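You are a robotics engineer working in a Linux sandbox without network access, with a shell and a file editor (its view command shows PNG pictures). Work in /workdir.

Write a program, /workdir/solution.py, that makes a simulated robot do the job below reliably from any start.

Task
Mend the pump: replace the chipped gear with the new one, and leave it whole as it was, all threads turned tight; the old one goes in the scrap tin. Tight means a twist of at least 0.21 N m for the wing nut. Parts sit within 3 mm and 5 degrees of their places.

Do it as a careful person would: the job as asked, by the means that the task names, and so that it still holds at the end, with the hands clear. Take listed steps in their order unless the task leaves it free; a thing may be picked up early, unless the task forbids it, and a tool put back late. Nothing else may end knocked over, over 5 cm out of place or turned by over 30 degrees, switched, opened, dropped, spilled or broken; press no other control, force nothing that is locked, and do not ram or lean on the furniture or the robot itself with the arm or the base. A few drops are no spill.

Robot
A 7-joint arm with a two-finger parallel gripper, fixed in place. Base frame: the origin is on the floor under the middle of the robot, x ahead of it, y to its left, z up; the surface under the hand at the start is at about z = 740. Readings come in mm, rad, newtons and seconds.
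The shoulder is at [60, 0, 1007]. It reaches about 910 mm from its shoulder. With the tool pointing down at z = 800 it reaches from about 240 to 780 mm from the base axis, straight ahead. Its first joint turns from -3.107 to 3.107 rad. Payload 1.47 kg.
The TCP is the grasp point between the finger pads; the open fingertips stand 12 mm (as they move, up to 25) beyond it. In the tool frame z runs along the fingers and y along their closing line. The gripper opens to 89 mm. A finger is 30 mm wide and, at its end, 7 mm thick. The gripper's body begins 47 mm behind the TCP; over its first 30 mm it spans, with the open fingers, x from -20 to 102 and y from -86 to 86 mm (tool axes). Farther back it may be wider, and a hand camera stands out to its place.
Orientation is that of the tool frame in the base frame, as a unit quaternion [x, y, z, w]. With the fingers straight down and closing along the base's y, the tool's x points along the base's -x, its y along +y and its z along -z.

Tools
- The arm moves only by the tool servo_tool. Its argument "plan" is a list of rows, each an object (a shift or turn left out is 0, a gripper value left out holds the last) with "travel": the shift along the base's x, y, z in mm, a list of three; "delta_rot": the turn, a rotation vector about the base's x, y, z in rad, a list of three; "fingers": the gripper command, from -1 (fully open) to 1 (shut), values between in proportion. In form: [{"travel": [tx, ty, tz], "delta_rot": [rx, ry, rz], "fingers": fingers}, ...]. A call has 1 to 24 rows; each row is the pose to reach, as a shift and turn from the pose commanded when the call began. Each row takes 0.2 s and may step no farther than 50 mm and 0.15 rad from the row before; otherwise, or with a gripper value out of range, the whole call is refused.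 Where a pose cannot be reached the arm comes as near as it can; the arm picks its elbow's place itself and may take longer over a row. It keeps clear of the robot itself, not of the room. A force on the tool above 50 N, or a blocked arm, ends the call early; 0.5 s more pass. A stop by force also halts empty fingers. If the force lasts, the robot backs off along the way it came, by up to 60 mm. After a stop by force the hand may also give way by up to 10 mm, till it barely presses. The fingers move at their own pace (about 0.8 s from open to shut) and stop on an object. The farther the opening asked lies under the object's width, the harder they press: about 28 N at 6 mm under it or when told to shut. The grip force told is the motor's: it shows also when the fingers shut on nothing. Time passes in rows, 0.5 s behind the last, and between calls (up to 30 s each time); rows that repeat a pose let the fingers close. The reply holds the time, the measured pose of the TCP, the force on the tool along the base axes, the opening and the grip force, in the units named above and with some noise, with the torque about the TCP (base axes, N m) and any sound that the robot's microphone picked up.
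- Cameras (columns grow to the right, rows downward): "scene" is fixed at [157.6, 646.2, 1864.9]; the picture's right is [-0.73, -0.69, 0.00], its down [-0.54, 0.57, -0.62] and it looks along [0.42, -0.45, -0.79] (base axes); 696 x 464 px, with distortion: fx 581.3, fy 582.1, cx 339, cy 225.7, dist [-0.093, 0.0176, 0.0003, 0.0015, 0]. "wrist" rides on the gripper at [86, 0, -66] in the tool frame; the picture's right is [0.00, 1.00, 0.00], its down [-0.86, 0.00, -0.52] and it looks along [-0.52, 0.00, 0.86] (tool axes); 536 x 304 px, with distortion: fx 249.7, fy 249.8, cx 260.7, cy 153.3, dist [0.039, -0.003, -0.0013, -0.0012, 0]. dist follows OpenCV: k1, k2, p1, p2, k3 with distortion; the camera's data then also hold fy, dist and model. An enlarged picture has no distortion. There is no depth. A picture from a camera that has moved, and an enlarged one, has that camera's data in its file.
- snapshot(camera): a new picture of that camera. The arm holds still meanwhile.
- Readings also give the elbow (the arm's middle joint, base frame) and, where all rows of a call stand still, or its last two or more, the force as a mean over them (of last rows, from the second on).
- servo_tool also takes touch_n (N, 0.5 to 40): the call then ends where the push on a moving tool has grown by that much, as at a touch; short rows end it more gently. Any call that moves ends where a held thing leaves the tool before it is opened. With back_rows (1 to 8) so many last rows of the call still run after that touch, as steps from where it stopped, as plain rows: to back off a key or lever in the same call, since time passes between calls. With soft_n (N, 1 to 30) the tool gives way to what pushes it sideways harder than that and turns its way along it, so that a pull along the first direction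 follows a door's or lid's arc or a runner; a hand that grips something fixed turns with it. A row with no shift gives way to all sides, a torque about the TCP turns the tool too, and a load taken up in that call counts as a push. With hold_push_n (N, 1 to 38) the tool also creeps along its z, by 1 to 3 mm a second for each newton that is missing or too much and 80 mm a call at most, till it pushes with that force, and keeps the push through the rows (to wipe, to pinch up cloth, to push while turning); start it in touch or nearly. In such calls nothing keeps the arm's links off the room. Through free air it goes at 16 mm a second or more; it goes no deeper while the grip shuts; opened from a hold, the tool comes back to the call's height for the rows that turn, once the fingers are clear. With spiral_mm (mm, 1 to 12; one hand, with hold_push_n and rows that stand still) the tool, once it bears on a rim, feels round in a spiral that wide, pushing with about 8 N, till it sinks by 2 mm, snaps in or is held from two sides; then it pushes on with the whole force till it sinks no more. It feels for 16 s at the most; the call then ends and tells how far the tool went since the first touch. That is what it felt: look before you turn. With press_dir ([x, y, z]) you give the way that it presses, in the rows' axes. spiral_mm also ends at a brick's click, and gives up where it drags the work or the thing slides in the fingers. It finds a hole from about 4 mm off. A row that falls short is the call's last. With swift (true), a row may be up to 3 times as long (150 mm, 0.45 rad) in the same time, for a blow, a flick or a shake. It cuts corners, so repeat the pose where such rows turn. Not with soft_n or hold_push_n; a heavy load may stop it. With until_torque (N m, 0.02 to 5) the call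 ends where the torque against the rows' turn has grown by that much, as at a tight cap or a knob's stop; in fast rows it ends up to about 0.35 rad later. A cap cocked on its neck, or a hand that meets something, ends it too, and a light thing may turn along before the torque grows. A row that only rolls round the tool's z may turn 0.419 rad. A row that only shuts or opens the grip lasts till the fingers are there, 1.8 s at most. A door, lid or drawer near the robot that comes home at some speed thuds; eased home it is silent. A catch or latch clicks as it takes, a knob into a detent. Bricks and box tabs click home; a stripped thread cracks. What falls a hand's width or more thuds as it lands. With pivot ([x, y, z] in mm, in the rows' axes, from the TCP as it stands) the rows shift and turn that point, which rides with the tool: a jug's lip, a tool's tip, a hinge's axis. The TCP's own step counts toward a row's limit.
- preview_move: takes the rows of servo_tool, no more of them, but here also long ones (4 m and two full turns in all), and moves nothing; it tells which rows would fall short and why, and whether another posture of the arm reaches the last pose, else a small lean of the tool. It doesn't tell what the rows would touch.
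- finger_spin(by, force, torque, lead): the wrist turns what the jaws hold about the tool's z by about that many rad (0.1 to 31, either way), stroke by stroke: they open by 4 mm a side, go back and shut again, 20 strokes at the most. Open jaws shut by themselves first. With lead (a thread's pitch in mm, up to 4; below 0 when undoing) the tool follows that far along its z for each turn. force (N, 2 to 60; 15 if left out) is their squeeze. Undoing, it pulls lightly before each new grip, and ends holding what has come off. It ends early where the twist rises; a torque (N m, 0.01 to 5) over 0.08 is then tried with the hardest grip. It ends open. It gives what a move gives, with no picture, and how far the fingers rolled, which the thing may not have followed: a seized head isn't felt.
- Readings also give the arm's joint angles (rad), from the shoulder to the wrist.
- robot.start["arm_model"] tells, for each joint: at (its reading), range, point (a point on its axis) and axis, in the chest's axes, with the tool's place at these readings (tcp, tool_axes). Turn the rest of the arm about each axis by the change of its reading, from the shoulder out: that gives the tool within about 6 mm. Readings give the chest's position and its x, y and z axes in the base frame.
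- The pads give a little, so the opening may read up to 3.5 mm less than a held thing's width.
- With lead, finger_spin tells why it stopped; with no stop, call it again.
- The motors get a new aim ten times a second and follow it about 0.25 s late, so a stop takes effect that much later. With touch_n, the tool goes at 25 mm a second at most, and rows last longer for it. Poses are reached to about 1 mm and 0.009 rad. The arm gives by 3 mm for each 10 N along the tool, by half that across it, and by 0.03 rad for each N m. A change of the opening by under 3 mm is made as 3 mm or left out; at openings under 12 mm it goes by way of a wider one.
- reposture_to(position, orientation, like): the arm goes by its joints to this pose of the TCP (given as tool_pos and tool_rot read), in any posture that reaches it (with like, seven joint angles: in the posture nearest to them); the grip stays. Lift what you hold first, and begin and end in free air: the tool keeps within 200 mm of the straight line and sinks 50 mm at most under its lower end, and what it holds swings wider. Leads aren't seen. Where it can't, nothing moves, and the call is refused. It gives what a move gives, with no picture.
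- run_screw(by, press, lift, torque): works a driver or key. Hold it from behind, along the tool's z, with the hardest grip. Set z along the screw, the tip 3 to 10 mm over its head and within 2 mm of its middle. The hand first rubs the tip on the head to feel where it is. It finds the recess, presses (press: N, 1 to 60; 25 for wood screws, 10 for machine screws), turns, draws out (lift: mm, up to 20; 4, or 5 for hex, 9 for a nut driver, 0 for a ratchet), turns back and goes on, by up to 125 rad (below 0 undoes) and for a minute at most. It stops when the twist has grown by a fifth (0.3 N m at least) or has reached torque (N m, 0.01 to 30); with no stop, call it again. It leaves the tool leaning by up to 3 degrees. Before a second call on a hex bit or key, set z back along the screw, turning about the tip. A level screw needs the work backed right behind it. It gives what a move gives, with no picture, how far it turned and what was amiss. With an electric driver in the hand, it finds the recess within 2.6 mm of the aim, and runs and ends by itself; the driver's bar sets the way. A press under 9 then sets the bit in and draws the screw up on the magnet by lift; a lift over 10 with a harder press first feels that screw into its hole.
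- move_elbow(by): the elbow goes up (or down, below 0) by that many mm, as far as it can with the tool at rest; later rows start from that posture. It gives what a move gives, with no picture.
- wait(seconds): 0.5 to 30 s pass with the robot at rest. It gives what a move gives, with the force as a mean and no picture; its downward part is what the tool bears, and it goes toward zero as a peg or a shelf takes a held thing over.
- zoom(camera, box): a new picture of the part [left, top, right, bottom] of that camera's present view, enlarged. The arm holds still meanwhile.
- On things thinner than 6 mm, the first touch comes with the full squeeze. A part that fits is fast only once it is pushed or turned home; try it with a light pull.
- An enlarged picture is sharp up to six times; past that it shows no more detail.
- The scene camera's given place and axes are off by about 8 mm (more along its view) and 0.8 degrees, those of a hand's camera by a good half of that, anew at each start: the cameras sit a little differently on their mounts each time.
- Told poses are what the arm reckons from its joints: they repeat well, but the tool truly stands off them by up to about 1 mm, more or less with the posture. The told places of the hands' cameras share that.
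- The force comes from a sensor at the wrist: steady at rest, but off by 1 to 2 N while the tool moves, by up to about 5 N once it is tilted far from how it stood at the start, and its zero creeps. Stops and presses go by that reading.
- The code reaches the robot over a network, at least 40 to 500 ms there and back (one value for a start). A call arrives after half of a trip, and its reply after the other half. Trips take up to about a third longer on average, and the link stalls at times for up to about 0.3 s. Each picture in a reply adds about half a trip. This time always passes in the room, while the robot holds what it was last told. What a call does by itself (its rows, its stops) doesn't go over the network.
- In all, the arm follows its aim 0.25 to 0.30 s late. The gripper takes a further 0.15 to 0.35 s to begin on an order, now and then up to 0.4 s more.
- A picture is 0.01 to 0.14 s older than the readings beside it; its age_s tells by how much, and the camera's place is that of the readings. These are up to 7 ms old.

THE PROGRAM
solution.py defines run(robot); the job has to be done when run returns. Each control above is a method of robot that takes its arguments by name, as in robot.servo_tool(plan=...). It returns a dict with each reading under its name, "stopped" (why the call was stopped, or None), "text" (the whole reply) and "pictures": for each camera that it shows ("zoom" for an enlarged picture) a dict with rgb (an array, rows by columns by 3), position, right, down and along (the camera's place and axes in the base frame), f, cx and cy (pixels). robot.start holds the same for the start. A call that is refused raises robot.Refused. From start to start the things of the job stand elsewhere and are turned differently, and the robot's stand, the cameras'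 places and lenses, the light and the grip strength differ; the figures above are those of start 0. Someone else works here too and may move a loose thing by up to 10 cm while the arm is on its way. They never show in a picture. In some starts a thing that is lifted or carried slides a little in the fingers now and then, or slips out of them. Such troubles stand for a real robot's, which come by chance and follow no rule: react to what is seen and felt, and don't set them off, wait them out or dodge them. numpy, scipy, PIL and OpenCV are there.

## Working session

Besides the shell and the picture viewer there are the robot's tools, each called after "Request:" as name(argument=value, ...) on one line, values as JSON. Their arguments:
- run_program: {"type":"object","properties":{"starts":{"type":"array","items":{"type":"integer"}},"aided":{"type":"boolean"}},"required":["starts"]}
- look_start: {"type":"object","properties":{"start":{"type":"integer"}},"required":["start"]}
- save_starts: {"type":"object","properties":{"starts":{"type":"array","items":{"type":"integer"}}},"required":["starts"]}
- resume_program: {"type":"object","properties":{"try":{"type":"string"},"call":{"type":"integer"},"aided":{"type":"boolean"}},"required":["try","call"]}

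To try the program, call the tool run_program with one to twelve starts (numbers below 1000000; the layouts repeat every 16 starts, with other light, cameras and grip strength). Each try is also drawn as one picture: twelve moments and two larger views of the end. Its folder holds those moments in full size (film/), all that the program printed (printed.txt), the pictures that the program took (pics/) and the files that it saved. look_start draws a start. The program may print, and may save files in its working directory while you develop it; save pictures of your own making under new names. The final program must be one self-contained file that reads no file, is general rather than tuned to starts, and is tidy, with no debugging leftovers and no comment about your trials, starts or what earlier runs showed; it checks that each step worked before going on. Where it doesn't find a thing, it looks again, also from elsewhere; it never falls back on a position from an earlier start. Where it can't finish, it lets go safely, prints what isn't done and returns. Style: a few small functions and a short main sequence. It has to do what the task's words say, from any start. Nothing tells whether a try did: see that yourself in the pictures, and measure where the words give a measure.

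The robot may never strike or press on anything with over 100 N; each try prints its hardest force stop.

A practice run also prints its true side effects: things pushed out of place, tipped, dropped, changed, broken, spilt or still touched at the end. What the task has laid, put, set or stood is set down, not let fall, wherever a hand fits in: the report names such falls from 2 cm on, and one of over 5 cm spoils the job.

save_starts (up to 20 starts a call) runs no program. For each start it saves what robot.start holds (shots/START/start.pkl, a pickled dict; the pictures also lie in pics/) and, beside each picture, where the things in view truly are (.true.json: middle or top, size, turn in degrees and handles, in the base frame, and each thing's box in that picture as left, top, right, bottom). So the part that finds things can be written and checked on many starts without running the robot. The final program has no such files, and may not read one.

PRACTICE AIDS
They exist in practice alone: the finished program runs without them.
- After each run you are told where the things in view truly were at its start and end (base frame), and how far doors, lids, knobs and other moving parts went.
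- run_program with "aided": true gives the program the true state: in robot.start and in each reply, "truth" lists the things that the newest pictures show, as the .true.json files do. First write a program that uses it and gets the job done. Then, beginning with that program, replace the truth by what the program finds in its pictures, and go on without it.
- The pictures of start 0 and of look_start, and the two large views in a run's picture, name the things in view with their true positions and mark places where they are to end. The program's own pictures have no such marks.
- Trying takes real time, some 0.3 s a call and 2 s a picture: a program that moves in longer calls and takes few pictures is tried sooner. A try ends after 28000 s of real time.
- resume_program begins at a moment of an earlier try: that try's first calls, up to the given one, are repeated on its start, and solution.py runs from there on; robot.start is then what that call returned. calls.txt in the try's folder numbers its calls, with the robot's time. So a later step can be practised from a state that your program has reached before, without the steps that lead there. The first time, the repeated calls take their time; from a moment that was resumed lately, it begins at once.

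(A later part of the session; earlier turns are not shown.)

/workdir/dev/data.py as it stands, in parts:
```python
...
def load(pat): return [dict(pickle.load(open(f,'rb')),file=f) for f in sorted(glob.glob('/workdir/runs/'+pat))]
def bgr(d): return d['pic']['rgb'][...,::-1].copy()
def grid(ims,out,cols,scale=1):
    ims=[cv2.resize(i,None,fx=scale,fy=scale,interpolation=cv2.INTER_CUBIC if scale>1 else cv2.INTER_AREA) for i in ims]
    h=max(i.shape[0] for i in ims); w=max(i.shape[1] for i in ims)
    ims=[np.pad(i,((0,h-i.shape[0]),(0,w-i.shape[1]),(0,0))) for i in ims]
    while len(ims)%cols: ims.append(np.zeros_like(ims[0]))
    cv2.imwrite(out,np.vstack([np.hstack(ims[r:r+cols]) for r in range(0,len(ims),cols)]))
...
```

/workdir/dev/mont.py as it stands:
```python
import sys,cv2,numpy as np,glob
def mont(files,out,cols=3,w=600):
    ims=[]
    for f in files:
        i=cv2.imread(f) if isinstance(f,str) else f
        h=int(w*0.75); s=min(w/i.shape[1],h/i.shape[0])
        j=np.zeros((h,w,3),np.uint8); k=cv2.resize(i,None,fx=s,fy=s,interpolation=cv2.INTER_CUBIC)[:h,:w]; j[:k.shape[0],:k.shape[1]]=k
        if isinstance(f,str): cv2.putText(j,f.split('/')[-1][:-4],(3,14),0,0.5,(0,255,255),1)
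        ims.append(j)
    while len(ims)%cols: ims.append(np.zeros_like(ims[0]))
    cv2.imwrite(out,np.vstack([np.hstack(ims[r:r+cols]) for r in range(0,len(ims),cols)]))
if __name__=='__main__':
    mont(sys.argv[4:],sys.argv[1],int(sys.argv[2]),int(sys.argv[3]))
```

```bash
cd /workdir && cat src/vision.py src/hand.py
```

```text
from parts import *


# ---------------------------------------------------------------- seeing

CAMERA = pose((86.5, 0, -65.7), PI / 2, (0, -np.arcsin(0.517), 0))     # the wrist camera in the tool frame


def camera_pose(picture):
    axes = np.column_stack([picture[key] for key in ("right", "down", "along")])
    return pose(picture["position"], turn=Rotation.from_matrix(axes).as_rotvec())


def tones_of(rgb):
    """Brightness and two colour contrasts, on a log scale."""
    red, green, blue = cv2.split(np.log(rgb.astype(np.float32) + 20))
    return cv2.merge([(red + green + blue) / 3, red - blue, 0.8 * (red + blue - 2 * green)])


def fingers(tool, gap):
    return [(FINGER, tool @ pose((0, side * gap / 2, reach(gap)), PI / 2 - side * PI / 2)) for side in (1, -1)]


class View:
    """A picture without distortion, its colour gradients, and the shapes known to stand in the way."""

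    def __init__(self, tones, camera, focus, middle, blockers=(), blur=1.0):
        self.tones, self.camera, self.focus, self.middle = tones, camera, focus, np.array(middle)
        self.blockers, self.size = list(blockers), np.array(tones.shape[1::-1])
        smooth = cv2.GaussianBlur(tones, (0, 0), blur)
        dx, dy = (cv2.Sobel(smooth, cv2.CV_32F, k, 1 - k, scale=1 / 8) for k in (1, 0))
        tensor = cv2.merge([(dx * dx).sum(2), (dx * dy).sum(2), (dy * dy).sum(2)])
        self.tensor = np.nan_to_num(tensor)
        self.grain = 2.5 * np.sqrt(np.nanmedian(np.append(tensor[..., 0] + tensor[..., 2], 0))) + 0.004

    @property
    def eye(self):
        return self.camera[:3, 3]

    def project(self, points, camera=None):
        local = carry(inverse(self.camera if camera is None else camera), points)
        return local[..., :2] / np.maximum(local[..., 2:], 1) * self.focus + self.middle

    def scale(self, point):
        """Pixels per mm at that point."""
        return self.focus / max((point - self.eye) @ self.camera[:3, 2], 1)

    def overhead(self, centre, half, pitch):
        """The level square around centre as seen straight down from the same place, at pitch mm per pixel."""
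        steps = np.arange(-half, half, pitch)
        plane = centre + np.stack(np.broadcast_arrays(-steps[None], steps[:, None], 0), -1)
        tones = cv2.GaussianBlur(self.tones, (0, 0), max(0.4 * pitch * self.scale(centre), 0.3))
        for shape, where in self.blockers:
            for solid in shape.solids:
                outline = cv2.convexHull(self.project(carry(where, solid)).clip(-9999, 9999).astype(np.int32))
                cv2.fillConvexPoly(tones, outline, (np.nan,) * 3)
        tones = cv2.remap(tones, self.project(plane).astype(np.float32), None, cv2.INTER_LINEAR,
                          borderValue=(np.nan,) * 3)
        offset = (self.eye - centre)[:2] * [-1, 1]
        return View(tones, pose(self.eye) @ FLIP, (self.eye[2] - centre[2]) / pitch, (half + offset) / pitch, blur=0.7)

    def edges(self, shape, where, most):
        """The shape's visible edge points (its own frame), their pixels and their normals in the picture."""
        points, tangents = shape.outline(carry(inverse(where), self.eye), most)
        placed = carry(where, points)
        pixels = self.project(placed)
        keep = ((pixels > 2) & (pixels < self.size - 3)).all(1)
        for other, other_pose in self.blockers:
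            back = inverse(other_pose)
            keep &= ~other.hides(carry(back, placed), carry(back, self.eye))
        along = self.project(carry(where, points + 0.1 * tangents)) - pixels
        return points[keep], pixels[keep], unit(along[keep])[:, ::-1] * [1, -1]

    def strength(self, tensor, normals):
        """Gradient across the normals, and from 0 to 1 how much that looks like an edge."""
        nx, ny = normals[..., 0], normals[..., 1]
        across = np.maximum(tensor[..., 0] * nx * nx + 2 * tensor[..., 1] * nx * ny + tensor[..., 2] * ny * ny, 0)
        share = across / (tensor[..., 0] + tensor[..., 2] + 1e-9)
        return np.sqrt(across), share ** 3 * across / (across + self.grain ** 2)

    def match(self, pixels, normals, spread):
        """For each edge point the offset along its normal to the likeliest edge, and that edge's quality."""
        steps = np.arange(-int(2.5 * spread + 2), int(2.5 * spread + 2) + 1)
        line = (pixels[:, None] + steps[:, None] * normals[:, None]).astype(np.float32)
        slope, quality = self.strength(cv2.remap(self.tensor, line, None, cv2.INTER_LINEAR), normals[:, None])
        before, here, after = slope[:, :-2], slope[:, 1:-1], slope[:, 2:]
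        offsets = steps[1:-1] + 0.5 * (after - before) / np.maximum(2 * here - before - after, 1e-9)
        quality = np.where((here >= before) & (here > after), quality[:, 1:-1], 0)
        best = (quality * np.sqrt(here) * np.exp(-0.5 * (steps[1:-1] / spread) ** 2)).argmax(1)
        rows = np.arange(len(best))
        return np.clip(offsets[rows, best], steps[0], steps[-1]), quality[rows, best]


def score(shape, where, views):
    """From 0 to 1: how much of the shape's outline the views show at that pose."""
    hits = []
    for view in views:
        _, pixels, normals = view.edges(shape, where, 900)
        if len(pixels):
            spread = max(0.8, 0.3 * view.scale(where[:3, 3]))
            offsets, quality = view.match(pixels, normals, spread)
            hits += list(quality * np.exp(-0.5 * (offsets / spread) ** 2))
    return np.sum(hits) / max(len(hits), 40)


def fit(shape, where, views, freedom, start=3.0):
    """Pull the shape's edges onto the pictures' edges, which lie up to about twice start (mm) off. freedom
    holds the expected error of its pose: three shifts and three turns, in the base frame. With six more the
    camera's own pose is refined as well. Returns the pose and the camera's correction."""
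    freedom = np.r_[freedom, np.zeros(12 - len(freedom))]
    total, free = np.zeros(12), np.flatnonzero(freedom)

    def poses(change):
        return nudged(where, change[:6]), pose(change[6:9], turn=change[9:])

    for spread in np.geomspace(start, 0.3, 4 + int(start ** 0.5 * 2)):
        placed, correction = poses(total)
        pairs = []
        for view in views:
            view = copy(view)
            told, view.camera = view.camera, view.camera @ correction
            points, pixels, normals = view.edges(shape, placed, 900)
            if len(points):
                px = max(spread * view.scale(where[:3, 3]), 0.8)
                offsets, quality = view.match(pixels, normals, px)
                pairs.append((view, told, points, normals / px, ((pixels * normals).sum(1) + offsets) / px, quality))
        if not pairs:
            break

        def misfit(change):
            moved, shift = poses(change)
            return np.concatenate([(view.project(carry(moved, points), told @ shift) * normals).sum(1) - aims
                                   for view, told, points, normals, aims, _ in pairs])

        quality, error = np.concatenate([pair[-1] for pair in pairs]), misfit(total)
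        slopes = np.column_stack([(misfit(total + 1e-3 * freedom * np.eye(12)[k]) - error) * 1e3 for k in free])
        step = np.zeros(len(free))
        for _ in range(4):
            weighted = slopes.T * (0.3 * quality / (1 + 4 * (error + slopes @ step) ** 2))
            step = -np.linalg.solve(weighted @ slopes + np.eye(len(free)), weighted @ error + total[free] / freedom[free])
        total[free] += step * freedom[free]
    return poses(total)


def guesses(shape, rests, view, centre, half, count=10):
    """Slide the shape, in each of its resting poses, over the level square around centre: the best places."""
    pitch, margin, tiles = shape.radius / 22, 50, int(np.ceil(half / 55))
    lift = UP * 0.6 * shape.corners[:, 2].max()
    flat = view.overhead(centre + lift, half + margin * pitch, pitch)
    normals = np.c_[np.cos(np.arange(8) * PI / 8), np.sin(np.arange(8) * PI / 8)]
    layers = np.array([cv2.GaussianBlur(cv2.dilate(flat.strength(flat.tensor, normal)[1].astype(np.float32), None),
                                        (0, 0), 0.8) for normal in normals])
    layers -= 0.7 * layers.mean(0)
    span, found = int(np.ceil(half / tiles / pitch)), []
    for x, y in product(half * ((2 * np.arange(tiles) + 1) / tiles - 1), repeat=2):
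        for rest in rests:
            where = pose(centre + [x, y, 0]) @ rest
            _, pixels, normals = flat.edges(shape, where, 160)
            turns = np.round(np.arctan2(normals[:, 1], normals[:, 0]) * 8 / PI).astype(int) % 8
            corners = np.clip(np.round(pixels).astype(int) - span, 0, flat.size - 2 * span)
            votes = sum((layers[k, v:v + 2 * span, u:u + 2 * span] for k, (u, v) in zip(turns, corners)),
                        np.zeros((2 * span, 2 * span), np.float32)) / max(len(pixels), 30)
            _, best, _, (u, v) = cv2.minMaxLoc(votes)
            found.append((best, pose(((span - u) * pitch, (v - span) * pitch, 0)) @ where))
    kept = []
    for _, where in sorted(found, key=lambda pair: -pair[0]):
        near = [other for other in kept if apart(shape.middle(where), shape.middle(other)) < shape.radius]
        if len(near) < 4 and all(np.abs(where - other)[:3, :3].max() > 0.25 for other in near) and len(kept) < count:
            kept.append(where)
    return kept
from parts import *


# ---------------------------------------------------------------- moving

SHOULDER = np.array([60.0, 0.0, 1007.0])


def state(at, yaw, lean=(0, 0)):
    """A pose of the hand: the TCP, the wrist's yaw (not wrapped) and the lean about x and y."""
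    return np.r_[at[:3], yaw, lean[:2]].astype(float)


def tool_pose(of):
    return pose(of[:3], of[3], (*of[4:], 0)) @ FLIP


def state_of(tool, near_yaw):
    upright = tool @ FLIP
    lean = unit(np.cross(UP, upright[:3, 2])) * tilt_of(upright)
    return state(tool[:3, 3], near_yaw + wrap(yaw_of(upright) - near_yaw), lean)


def raised(of, by):
    return of + [0, 0, by, 0, 0, 0]


def rolled(of, by):
    return of + [0, 0, 0, by, 0, 0]


def bearing(point):
    return np.arctan2(point[1], point[0] - SHOULDER[0])


class Hand:
    """Keeps the commanded pose and the newest readings, and cuts paths into rows."""

    def __init__(self, robot):
        self.robot, self.reading = robot, robot.start
        self.aim = state_of(self.tool, 0.0)

    @property
    def tool(self):
        return pose(self.reading["tool_pos"], turn=Rotation.from_quat(self.reading["tool_rot"]).as_rotvec())

    @property
    def now(self):
        return state_of(self.tool, self.aim[3])

    @property
    def gap(self):
        return self.reading["finger_gap"]

    def call(self, control, **arguments):
        reply = getattr(self.robot, control)(**arguments)
        if "tool_pos" in reply:
            self.reading = reply
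        return reply

    def unfold(self, goal):
        """Go to the goal with the elbow up, from where the whole bench is in reach."""
        self.call("reposture_to", position=goal[:3].tolist(),
                  orientation=Rotation.from_matrix(tool_pose(goal)[:3, :3]).as_quat().tolist(),
                  like=[bearing(goal), 0.1, 0, 1.3, 0, 1.2, bearing(goal) - goal[3] - PI])
        self.aim = goal

    def move(self, *path, step=40.0, roll=0.4, settle=0, **options):
        """Follow a path of hand states and finger openings (mm). Returns why it ended early, or None."""
        rows, last = [], self.aim
        for item in path:
            if np.isscalar(item):
                rows.append((last, item))
                continue
            change = item - last
            only_rolls = np.abs(np.delete(change, 3)).max() < 1e-6
            turn = (abs(change[3]) + np.hypot(*change[4:])) / (roll if only_rolls else min(roll, 0.14))
            count = int(np.ceil(max(np.linalg.norm(change[:3]) / step, turn, 1e-9)))
            rows += [(last + change * (k + 1) / count, None) for k in range(count)]
            last = item
        rows += [(last, None)] * settle
        while rows:
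            count = next((k for k, (row, _) in enumerate(rows[:24]) if abs(row[3] - self.aim[3]) > 3.2), 24)
            trouble = self.send(rows[:count], options)
            if trouble:
                return trouble
            rows = rows[count:]
        return None

    def send(self, rows, options):
        back, plan = tool_pose(self.aim)[:3, :3].T, []
        for row, gap in rows:
            plan.append({"travel": (row - self.aim)[:3].tolist(),
                         "delta_rot": Rotation.from_matrix(tool_pose(row)[:3, :3] @ back).as_rotvec().tolist()})
            if gap is not None:
                plan[-1]["fingers"] = float(np.clip(1 - 2 * gap / 89, -1, 1))
        reply = self.call("servo_tool", plan=plan, **options)
        trouble = reply["stopped"] or ("out of reach" if "out of reach" in reply["text"] else None)
        line = np.array([self.aim] + [row for row, _ in rows])
        self.aim = line[-1]
        if trouble or "hold_push_n" in options:
            self.aim = state_of(self.tool, (line[:, 3].min() + line[:, 3].max()) / 2)
        if "on the row's line" in reply["text"]:
            line = np.concatenate([np.linspace(a, b, 50) for a, b in zip(line, line[1:])])
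            self.aim = line[np.linalg.norm((line - self.aim) * [1, 1, 1, 100, 100, 100], axis=1).argmin()]
        return trouble
```

```bash
cd /workdir && cat dev/build.py dev/dbg.py dev/aid.py dev/data.py dev/t4.py; ls runs
```

```text
#!/usr/bin/env python3
"""build.py out file... : concatenate sources, dropping imports of each other"""
import sys,re
out,*fs=sys.argv[1:]
txt=''
for f in fs:
    s=open(f).read()
    s=re.sub(r'^from (geom|parts|vision|hand|finding|skills|job|dbg) import \*\n+','',s,flags=re.M)
    txt+=('\n\n' if txt else '')+s.rstrip('\n')+'\n'
open(out,'w').write(txt)
import pickle
LOG = open('log.txt', 'w', buffering=1)
def log(*a): print(*a, file=LOG)
def brief(r):
    s = '; '.join(l for l in r['text'].split('\n') if not l.startswith(('chest', 'elbow', 'joint angles', 'tool_rot', 'joints allow')))
    for a, b in (('ft_force', 'F'), ('wrist_torque', 'T'), ('finger_gap', 'gap'), ('finger_force', 'gf'), ('tool_pos', 'p'), ('clock: ', ''), ('the force on the tool changed by as much as was asked', 'touch'), ("the commanded pose now lies on the row's line, as far along as the tool got", 'online')): s = s.replace(a, b)
    return s
_call = Hand.call
SEEN = {}; TRUTH = {}; COUNT = [0, 0]
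def call(self, control, **k):
    r = _call(self, control, **k); COUNT[0] += 1
    if control not in ('zoom', 'snapshot'):
        log('#%d' % COUNT[0], control.replace('servo_tool', ''), {a: b for a, b in k.items() if a not in ('plan', 'position', 'orientation', 'like')} or '', brief(r), 'yaw %.1f' % np.degrees(self.now[3]))
    for t in r.get('truth', []):
        if 'yaw' in t and 'centre' in t:
            key = (t['name'], tuple(t['centre']), t['yaw'], t['tilt'])
            if key not in SEEN and control in ('zoom', 'snapshot'): SEEN[key] = 1; log('      T', *key)
    return r
Hand.call = call
def shot(a, tag, X=None, half=None):
    if X is None: r = a.call('snapshot', camera='wrist'); pic = r['pictures']['wrist']
    else:
        d = carry(np.linalg.inv(a.tool), X[:3]) - [86, 0, -66]
        z = d @ [-.517, 0, .856]; u = 260.7 + 249.7 * d[1] / z; v = 153.3 + 249.7 * (d @ [-.856, 0, -.517]) / z; w = half * 249.7 / z
        r = a.call('zoom', camera='wrist', box=[int(max(0, u - w)), int(max(0, v - w)), int(min(536, u + w)), int(min(304, v + w))]); pic = r['pictures']['zoom']
    COUNT[1] += 1
    pickle.dump(dict(pic=pic, truth=r.get('truth'), last={k: v for k, v in a.reading.items() if k != 'pictures'}, tag=tag), open('d%02d_%s.pkl' % (COUNT[1], tag), 'wb'))
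    return r.get('truth', [])
def find(a, name, near=None, tag='find', X=None, half=None):
    ts = [t for t in shot(a, tag, X, half) if t['name'] == name]
    if not ts: ts = [t for t in a.call('snapshot', camera='scene')['truth'] if t['name'] == name]
    if near is not None: ts.sort(key=lambda t: apart(t['centre'], near))
    return np.array(ts[0]['centre']), np.radians(ts[0]['yaw']), ts[0]['tilt']
def S(p, z, yaw): return state((p[0], p[1], z), yaw)
HIGH = 895; YA, YB = -PI / 2, -1.5 * PI
def over(a, p, yaw, gap=None, z=HIGH):
    a.move(raised(a.aim, max(0, z - a.aim[2])), *([gap] if gap is not None else []), S(p, z, yaw))
def pick(a, name, p, yaw, tipz, width, extra=16):
    log('== pick', name)
    over(a, p, yaw, width + extra)
    a.move(S(p, tipz + reach(width) + 40, yaw)); q, qy, _ = find(a, name, p, 'pre', np.r_[p[:2], tipz + 8], max(30, width))
    g = S(q, tipz + reach(width), yaw)
    a.move(raised(g, 15), g, step=15, settle=1); a.move(0)
    shot(a, 'grip', g[:3] - [0, 0, 20], max(30, width))
    a.move(raised(g, 20), step=5); a.move(S(q, HIGH, yaw))
def held(a, name, half):
    q, qy, qt = find(a, name, a.aim, 'held', a.aim[:3] - [0, 0, 22], half)
    log('   in hand', q - a.now[:3], qy - a.now[3], qt)
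    return q - a.now[:3], qy - a.now[3]
def insert(a, p, z0, z1, yaw, half=35, touch=4):
    a.move(S(p, HIGH, yaw), S(p, z0, yaw), settle=1); shot(a, 'above', a.aim[:3] - [0, 0, 35], half)
    a.move(S(p, z1 - 5, yaw), step=3, touch_n=touch)
    if a.aim[2] > z1 + 2:
        log('   short by', a.aim[2] - z1); shot(a, 'short', a.aim[:3] - [0, 0, 25], half)
        a.move(settle=2, hold_push_n=8, spiral_mm=3)
        a.move(raised(a.aim, z1 - 5 - a.aim[2]), step=3, touch_n=touch)
    shot(a, 'in', a.aim[:3] - [0, 0, 20], half)
import pickle,glob,numpy as np,cv2,sys
sys.path.insert(0,'/workdir/dev')
from mont import mont
def load(pat): return [dict(pickle.load(open(f,'rb')),file=f) for f in sorted(glob.glob('/workdir/runs/'+pat))]
def bgr(d): return d['pic']['rgb'][...,::-1].copy()
def grid(ims,out,cols,scale=1):
    ims=[cv2.resize(i,None,fx=scale,fy=scale,interpolation=cv2.INTER_CUBIC if scale>1 else cv2.INTER_AREA) for i in ims]
    h=max(i.shape[0] for i in ims); w=max(i.shape[1] for i in ims)
    ims=[np.pad(i,((0,h-i.shape[0]),(0,w-i.shape[1]),(0,0))) for i in ims]
    while len(ims)%cols: ims.append(np.zeros_like(ims[0]))
    cv2.imwrite(out,np.vstack([np.hstack(ims[r:r+cols]) for r in range(0,len(ims),cols)]))
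sys.path.insert(0,'/workdir/src')
from scipy.spatial.transform import Rotation
def toolpose(last):
    T=np.eye(4); T[:3,:3]=Rotation.from_quat(last['tool_rot']).as_matrix(); T[:3,3]=last['tool_pos']; return T
def undist(pic):
    if pic.get('dist') is None: return pic
    K=np.array([[pic['f'],0,pic['cx']],[0,pic['fy'],pic['cy']],[0,0,1]]); K2=K.copy(); K2[1,1]=pic['f']
    return dict(pic,rgb=cv2.undistort(pic['rgb'],K,np.array(pic['dist']),None,K2),dist=None)
def mkview(V,d,mount=None):
    p=undist(d['pic']); v=V.View(V.tones_of(p['rgb']),V.camera_pose(p)@(np.eye(4) if mount is None else mount),p['f'],(p['cx'],p['cy']),V.fingers(toolpose(d['last']),d['last']['finger_gap'])); v.picture=p; v.tool=toolpose(d['last']); return v
def draw(view,items,scale=2,blockers=()):
    im=cv2.resize(view.picture['rgb'][...,::-1],None,fx=scale,fy=scale,interpolation=cv2.INTER_CUBIC)
    for shape,where in items:
        _,px,_=view.edges(shape,where,4000)
        for u,v in (px+.5)*scale-.5: cv2.circle(im,(int(round(u*4)),int(round(v*4))),3,(0,255,0),-1,cv2.LINE_AA,2)
    return im
def tr(d,name): return [t for t in d['truth'] if t['name']==name]
def rectify(view,where,z,half,ppm=8):
    x,y=np.meshgrid(np.arange(-half[0]*ppm,half[0]*ppm)/ppm,np.arange(-half[1]*ppm,half[1]*ppm)/ppm)
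    P=np.stack([x,y,np.full_like(x,z)],-1)@where[:3,:3].T+where[:3,3]
    im=cv2.remap(view.picture['rgb'][...,::-1].copy(),view.project(P).astype(np.float32),None,cv2.INTER_CUBIC)
    g=im.copy()
    for k in range(-half[0]//5*5,half[0],5): cv2.line(g,(int((k+half[0])*ppm),0),(int((k+half[0])*ppm),9999),(255,255,0) if k%10==0 else (255,0,0),1); cv2.putText(im,str(k),(int((k+half[0])*ppm),12),0,.35,(255,255,255)) if k%10==0 else 0
    for k in range(-half[1]//5*5,half[1],5): cv2.line(g,(0,int((k+half[1])*ppm)),(9999,int((k+half[1])*ppm)),(255,255,0) if k%10==0 else (255,0,0),1); cv2.putText(im,str(k),(0,int((k+half[1])*ppm)),0,.35,(255,255,255)) if k%10==0 else 0
    return cv2.addWeighted(im,.75,g,.25,0)
from dims import *
C=pickle.load(open('cal14.pkl','rb'))
def rests(shape,table): return [shape.resting(np.radians(t),np.radians(y)) for t,span,step in table for y in np.arange(0,span,step)]
PUMP=joined((BODY,pose()),(COVER,pose((0,0,42))),(PULLEY,pose((18,0,62))),(CAP,pose((18,0,91))),spacing=1.5)
K={'new gear':(GEAR,[(0,36,9),(27.5,360,10),(90,360,10),(135,360,10),(180,36,9)]),
 'belt pulley':(PULLEY,[(0,1,1),(36,360,20),(90,360,12),(180,1,1)]),
 'yellow shaft cap':(CAP,[(0,1,1),(90,360,15),(180,1,1)]),
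 'scrap tin':(TIN,[(0,180,8)]),'pump body':(PUMP,[(0,360,8)])}
name=sys.argv[1]; shape,table=K[name]; R=rests(shape,table); rng=np.random.default_rng(0); ims=[]
for st in C:
    for d in load('014_start%d/*%s.pkl'%(st,sys.argv[2])):
        ts=tr(d,name)
        if not ts: continue
        v=mkview(V,d,C[st][1]); c=np.array(ts[0]['centre']); t=time.time()
        G=guesses(shape,R,v,np.r_[c[:2]+rng.uniform(-100,100,2),748],150); t1=time.time()-t
        out=[]
        for g in G:
            w,_=fit(shape,g,[v],[5,5,0.1,.05,.05,.2] if shape.radius<40 else [5,5,2,0,0,.2],shape.radius/10); out.append((score(shape,w,[v]),w))
        ok=[apart(shape.middle(w),c)<12 for s,w in out]
        k=np.argmax([s for s,w in out])
        print(st,d['file'][-12:-4],'tilt',ts[0]['tilt'],'| rank',ok.index(True) if True in ok else None,'best ok' if ok[k] else 'BAD',round(out[k][0],2),'tilt %.0f'%np.degrees(tilt_of(out[k][1])),'false %.2f'%max([s for (s,w),o in zip(out,ok) if not o]+[0]),'t %.1f %.1f'%(t1,time.time()-t))
        ims.append(draw(v,[(shape,out[k][1])],1.2))
grid(ims[:12],'m1.png',3)
002_start1
003_start1
004_start1
006_start1
007_start1
008_start1
009_start1
010_start1
011_start0
012_start33
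012_start34
012_start36
012_start38
012_start39
012_start40
012_start43
012_start44
012_start45
012_start46
012_start47
012_start48
013_start0
014_start34
014_start49
014_start50
014_start51
014_start52
014_start53
014_start54
014_start55
014_start56
014_start57
014_start58
014_start59
```

View /workdir/dev/m1.png

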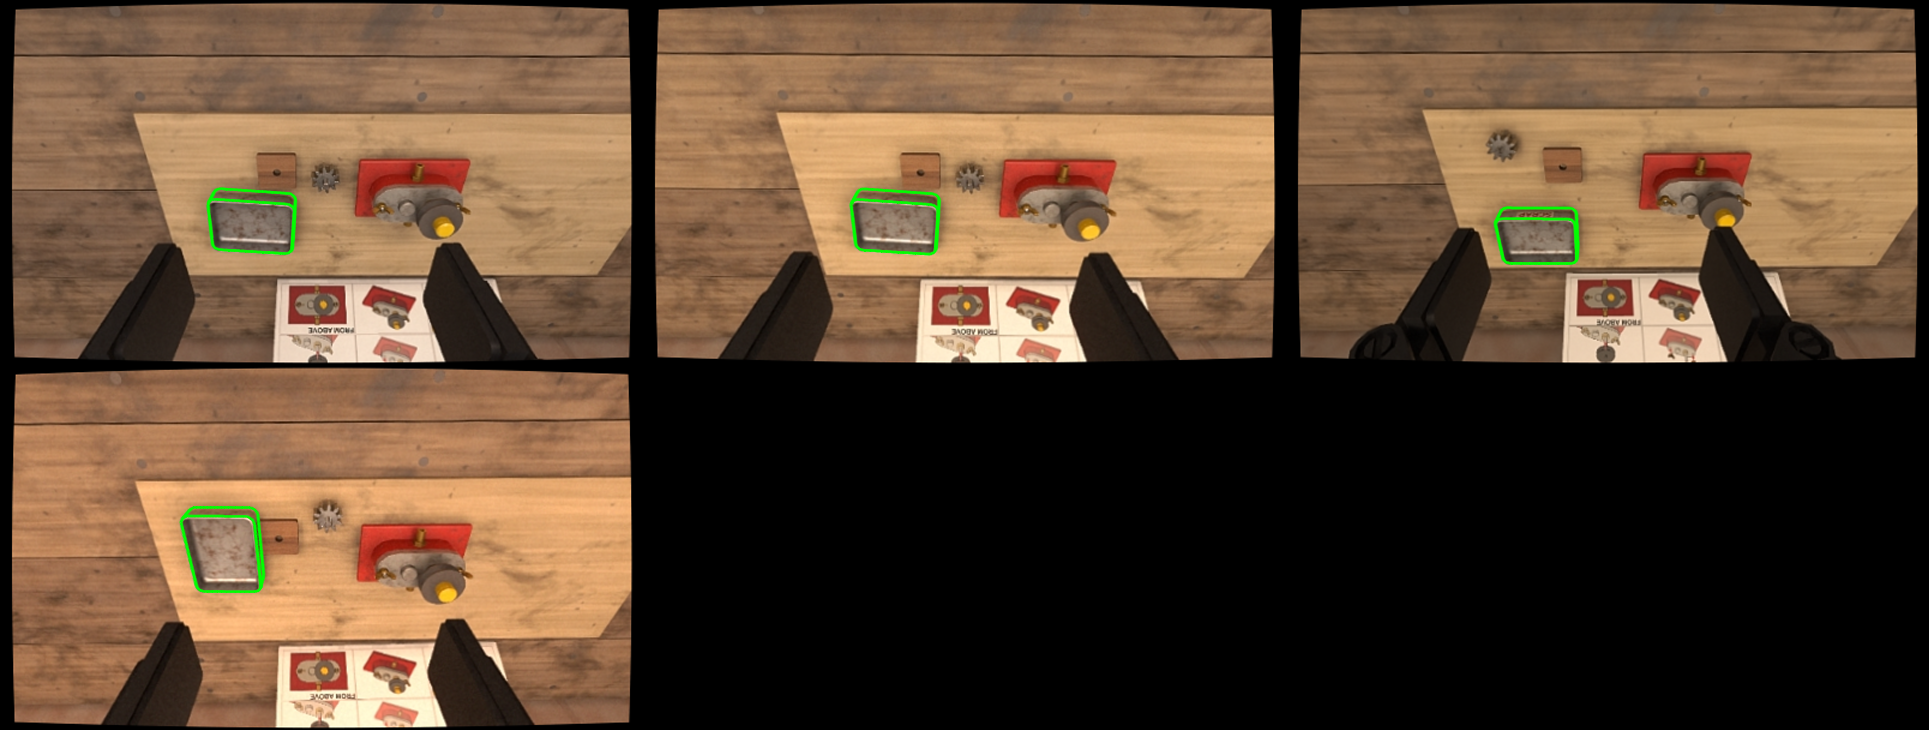

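```bash
cd /workdir && cat dev/p2.py dev/p1.py dev/dims.py dev/cal14.py; ls runs/014_start49 runs/013_start0 runs/012_start33
```

```text
def T(a, name, near):
    ts = [t for t in a.reading.get('truth', []) if t['name'] == name]
    ts.sort(key=lambda t: np.linalg.norm(np.array(t['centre']) - near[:3]))
    return ts[0] if ts else None
def rel(a, name, tag):
    t = T(a, name, a.aim)
    if t: log('   REL', name, tag, (np.array(t['centre']) - a.now[:3]).round(1), round(t['yaw'] - np.degrees(a.now[3])), t['tilt'], a.gap)
    else: log('   REL', name, tag, None)
def cycle(a, name, tipoff, width, dest, zdest, first=False):
    t = T(a, name, a.aim)
    if t is None: a.call('snapshot', camera='scene'); t = T(a, name, a.aim)
    if t is None or t['tilt'] > 5: log('SKIP', name, t); return
    p = np.array(t['centre']); log('== pick', name)
    over(a, p, YA, width + 16); a.call('snapshot', camera='wrist') if first else None
    t = T(a, name, a.aim) or t
    if apart(t['centre'], p) > 3: log('MOVED far', name, p, t); p = np.array(t['centre'])
    g = S(p, p[2] + tipoff + reach(width), YA)
    a.move(raised(g, 40)); t = T(a, name, a.aim) or t
    if apart(t['centre'], p) > 3: log('MOVED near', name, p, t); return
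    a.move(raised(g, 15), g, step=15, settle=1); a.move(0); rel(a, name, 'grip')
    for k, (goal, step) in enumerate(((raised(g, 20), 5), (S(p, HIGH, YA), 30), (S(dest, HIGH, YA), 40), (S(dest, zdest + tipoff + reach(width) + 8, YA), 40))):
        r = a.move(goal, step=step); rel(a, name, k)
        if r:
            log('TROUBLE', name, r); a.move(89, raised(a.aim, 30)); a.call('wait', seconds=2); shot(a, 'dropped'); return
    shot(a, 'held', a.aim[:3] - [0, 0, 22], max(25, width * .7))
    a.move(raised(a.aim, -16), step=2, touch_n=2); a.move(width + 16, raised(a.aim, 40)); rel(a, name, 'let go')
def run(robot):
    a = Hand(robot); tr = {t['name']: t for t in robot.start['truth']}
    a.unfold(state((430, 130, 1080), 0)); a.move(89); shot(a, 'over')
    c = np.array(T(a, 'pump cover', a.aim)['centre']) if T(a, 'pump cover', a.aim) else np.array(tr['pump cover']['centre'])
    az = bearing(c); a.move(S(c - [60, 0, 0], 960, az - .3))
    for k in range(4):
        yaw = az - .3 - k * PI / 2
        a.move(S(c + pose(yaw=yaw)[:3, :3] @ [-10, 35 * (-1) ** k * (1 if k < 2 else -1), 0], 900, yaw)); shot(a, 'cal', np.r_[c[:2], 800], 75)
    a.move(S(c, 900, YA))
    spots = [c + [-170, y, 0] for y in (130, 40, -50)]
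    for n in range(4):
        cycle(a, 'yellow shaft cap', -6, 22, spots[0] + [0, 50 * (n % 2), 0], 748, n == 0)
        cycle(a, 'belt pulley', -2, 56, spots[1] + [0, 30 * (n % 2), 0], 754, n == 0)
        if n == 0: a.move(raised(a.aim, 150)); a.move(S(c + [-100, -200, 0], 1000, -.3)); shot(a, 'wide')
        cycle(a, 'new gear', 8, 10, spots[2] + [0, 10 * (n % 2), 0], 762, n == 0)
    a.move(raised(a.aim, 150)); a.move(S(spots[1], 1000, -.3)); shot(a, 'wide')
def screw(a, s):
    a.move(S(s, HIGH, YA), S(s, 858, YA), settle=1); shot(a, 'above', a.aim[:3] - [0, 0, 35], 25)
    a.move(S(s, 843, YA), step=1.5, touch_n=2); shot(a, 'in', a.aim[:3] - [0, 0, 28], 25)
    z = a.aim[2]
    for k in range(20):
        g = S(s, z, YA)
        a.move(raised(g, -0.7))
        if k < 10: r = a.move(rolled(a.aim, -PI), until_torque=0.15)
        else:
            for j in range(16):
                r = a.move(rolled(a.aim, -PI / 16), settle=1)
                r = abs(a.reading['wrist_torque'][2]) > 0.08
                if r: break
        if r:
            for i in range(25):
                a.move(rolled(a.aim, -0.03), settle=2)
                if abs(a.reading['wrist_torque'][2]) > 0.36: break
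            break
        if k < 3: a.move(raised(a.aim, 3), settle=2); shot(a, 'pull', a.aim[:3] - [0, 0, 28], 25); a.move(raised(a.aim, -3))
        z = max(z - .5, 842)
        g = S(s, z, YA)
        a.move(14, rolled(raised(g, 9), -PI), raised(g, 9), g, g, 0)
    a.move(14, raised(a.aim, 30)); shot(a, 'tight', np.r_[s[:2], 812], 30)
def run(robot):
    a = Hand(robot); a.aim = S((690, -70), 850, YA)
    c = np.array([585., 180, 0]); shaft, idler, s1, s2 = [c + [0, u, 0] for u in (18, -18, 52, -52)]
    P = dict(cap=c + [-85, 125, 0], pulley=c + [-65, 190, 0], n1=c + [-165, 150, 0], n2=c + [-165, 200, 0], cover=c + [-170, 40, 0])
    over(a, c, YA, 89); shot(a, 'open', c + [0, 0, 794], 60)
    over(a, idler, 0); a.move(S(idler, 880, 0)); shot(a, 'open', idler + [0, 0, 790], 35)
    g, gy, gt = find(a, 'new gear')
    pick(a, 'new gear', g, YA, g[2] + 8, 10); a.move(S(c - [80, 0, 0], HIGH, YA))
    d, dy = held(a, 'new gear', 30)
    yaw = YA + wrap(np.radians(-72) - dy - YA, PI / 5)
    insert(a, idler, 856, 821.5, yaw); a.move(24, raised(a.aim, 60)); shot(a, 'meshed', c + [0, 0, 794], 45)
    pick(a, 'pump cover', P['cover'], YA, 742, 58); d, dy = held(a, 'pump cover', 70)
    insert(a, c, 882, 817.5, YA, 70); a.move(76, raised(a.aim, 60)); shot(a, 'covered', c + [0, 0, 804], 65)
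    for n, s in (('n1', s1), ('n2', s2)):
        pick(a, 'wing nut', P[n], YA, 752.8, 3); held(a, 'wing nut', 22); screw(a, s)
    pick(a, 'belt pulley', P['pulley'], YA, 764, 56); held(a, 'belt pulley', 40)
    insert(a, shaft, 892, 848, YA, 40); a.move(76, raised(a.aim, 60)); shot(a, 'pulleyon', shaft + [0, 0, 840], 45)
    pick(a, 'yellow shaft cap', P['cap'], YA, 754, 22); held(a, 'yellow shaft cap', 22)
    a.move(S(shaft, HIGH, YA), S(shaft, 884, YA), settle=1); shot(a, 'above', a.aim[:3] - [0, 0, 30], 25)
    for f in (3, 10, 10, 10):
        a.move(raised(a.aim, -14), step=2, touch_n=f); a.move(settle=2); shot(a, 'in', a.aim[:3] - [0, 0, 22], 25)
    a.move(40, raised(a.aim, 40)); a.move(S(c - [150, 0, 0], 950, YA)); shot(a, 'end')
from data import *
import vision as V, time
from vision import *
def cost(shape, sets):
    tot=0;n=0
    for where,views,bl in sets:
        for v in views:
            v=copy(v); v.blockers=v.blockers+list(bl); _,px,nr=v.edges(shape,where,3000)
            if not len(px): continue
            sc=v.scale(where[:3,3])
            t=cv2.remap(v.tensor,px[None].astype(np.float32),None,cv2.INTER_LINEAR)[0]
            g,q=v.strength(t,nr); tot+=(np.sqrt(g)*q).sum(); n+=len(px)
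    return tot/n
def tune(make,p,sets,steps=(1,.5,.25),keys=None,verbose=True):
    p=dict(p); best=cost(make(**p),sets)
    for s in steps:
        for it in range(3):
            ch=False
            for k in keys or p:
                for sg in (1,-1):
                    while True:
                        q=dict(p); q[k]=round(q[k]+sg*s,3)
                        try: c=cost(make(**q),sets)
                        except Exception: break
                        if c>best*1.0005: best=c;p=q;ch=True
                        else: break
            if not ch: break
    if verbose: print(round(best,4),p)
    return p
from dims import *
PUMP=joined((BODY,pose()),(COVER,pose((0,0,42))),(PULLEY,pose((18,0,62))),(CAP,pose((18,0,91))),spacing=1.5)
out={}
for st in (34,49,50,51,52,53,54,55,56,57,58,59):
    ds=load('014_start%d/*cal.pkl'%st); vs=[mkview(V,d) for d in ds]
    c=tr(ds[0],'pump cover')[0]['centre']; W=pose((c[0],c[1],752),PI/2); t=time.time()
    W2,M=fit(PUMP,W,vs,[5,5,0,0,0,.05],spreads=(6,5,4,3,2,1.5,1,.7,.5,.4),mount=np.eye(4),most=2000)
    print(st,(W2[:3,3]-W[:3,3]).round(2),np.degrees(yaw_of(W2)).round(2),M[:3,3].round(1),np.degrees(Rotation.from_matrix(M[:3,:3]).as_rotvec()).round(2),score(PUMP,W2,vs).round(3),round(time.time()-t,1))
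    out[st]=(W2,M)
pickle.dump(out,open('cal14.pkl','wb'))
runs/012_start33:
calls.txt
d01_over.pkl
d02_cal.pkl
d03_cal.pkl
d04_cal.pkl
d05_cal.pkl
d06_grip.pkl
d07_held.pkl
d08_parked.pkl
d09_grip.pkl
d10_held.pkl
d11_parked.pkl
d12_bare.pkl
d13_gearwide.pkl
d14_gear.pkl
d15_gear.pkl
d16_end.pkl
film
film.png
pics
printed.txt
solution.py

runs/013_start0:
calls.txt
d01_open.pkl
d02_open.pkl
d03_find.pkl
d04_pre.pkl
d05_grip.pkl
d06_held.pkl
d07_above.pkl
d08_in.pkl
d09_meshed.pkl
d10_pre.pkl
d11_grip.pkl
d12_held.pkl
d13_above.pkl
d14_in.pkl
d15_covered.pkl
d16_pre.pkl
d17_grip.pkl
d18_held.pkl
d19_above.pkl
d20_in.pkl
d21_pull.pkl
d22_pull.pkl
d23_pull.pkl
d24_tight.pkl
d25_pre.pkl
d26_grip.pkl
d27_held.pkl
d28_above.pkl
d29_in.pkl
d30_pull.pkl
d31_tight.pkl
d32_pre.pkl
d33_grip.pkl
d34_held.pkl
d35_above.pkl
d36_in.pkl
d37_pulleyon.pkl
d38_pre.pkl
d39_grip.pkl
d40_held.pkl
d41_above.pkl
d42_in.pkl
d43_in.pkl
d44_in.pkl
d45_in.pkl
d46_end.pkl
film
film.png
log.txt
pics
printed.txt
solution.py

runs/014_start49:
calls.txt
d01_over.pkl
d02_cal.pkl
d03_cal.pkl
d04_cal.pkl
d05_cal.pkl
d06_held.pkl
d07_held.pkl
d08_wide.pkl
d09_held.pkl
d10_held.pkl
d11_dropped.pkl
d12_held.pkl
d13_held.pkl
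d14_wide.pkl
film
film.png
log.txt
pics
printed.txt
solution.py
```

View /workdir/start0/pics/000_scene.png

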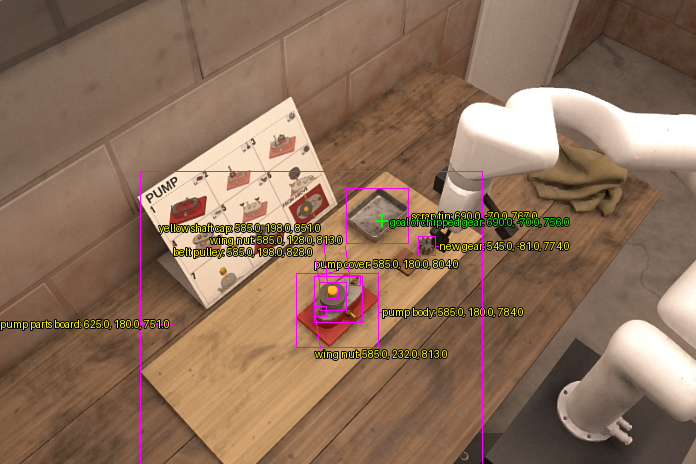

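```bash
cd /workdir/dev && export PYTHONDONTWRITEBYTECODE=1 && python - <<'E'
from data import *
ds=load('014_start*/*wide.pkl')+load('014_start*/*dropped.pkl')
print(len(ds))
grid([bgr(d) for d in ds[:6]+ds[-3:]],'m2.png',3,1.2)
ds=load('012_start*/*gearwide.pkl')[:3]+load('012_start*/*_gear.pkl')[:6]
grid([bgr(d) for d in ds],'m1.png',3,1.2)
E
```

```text
28
```

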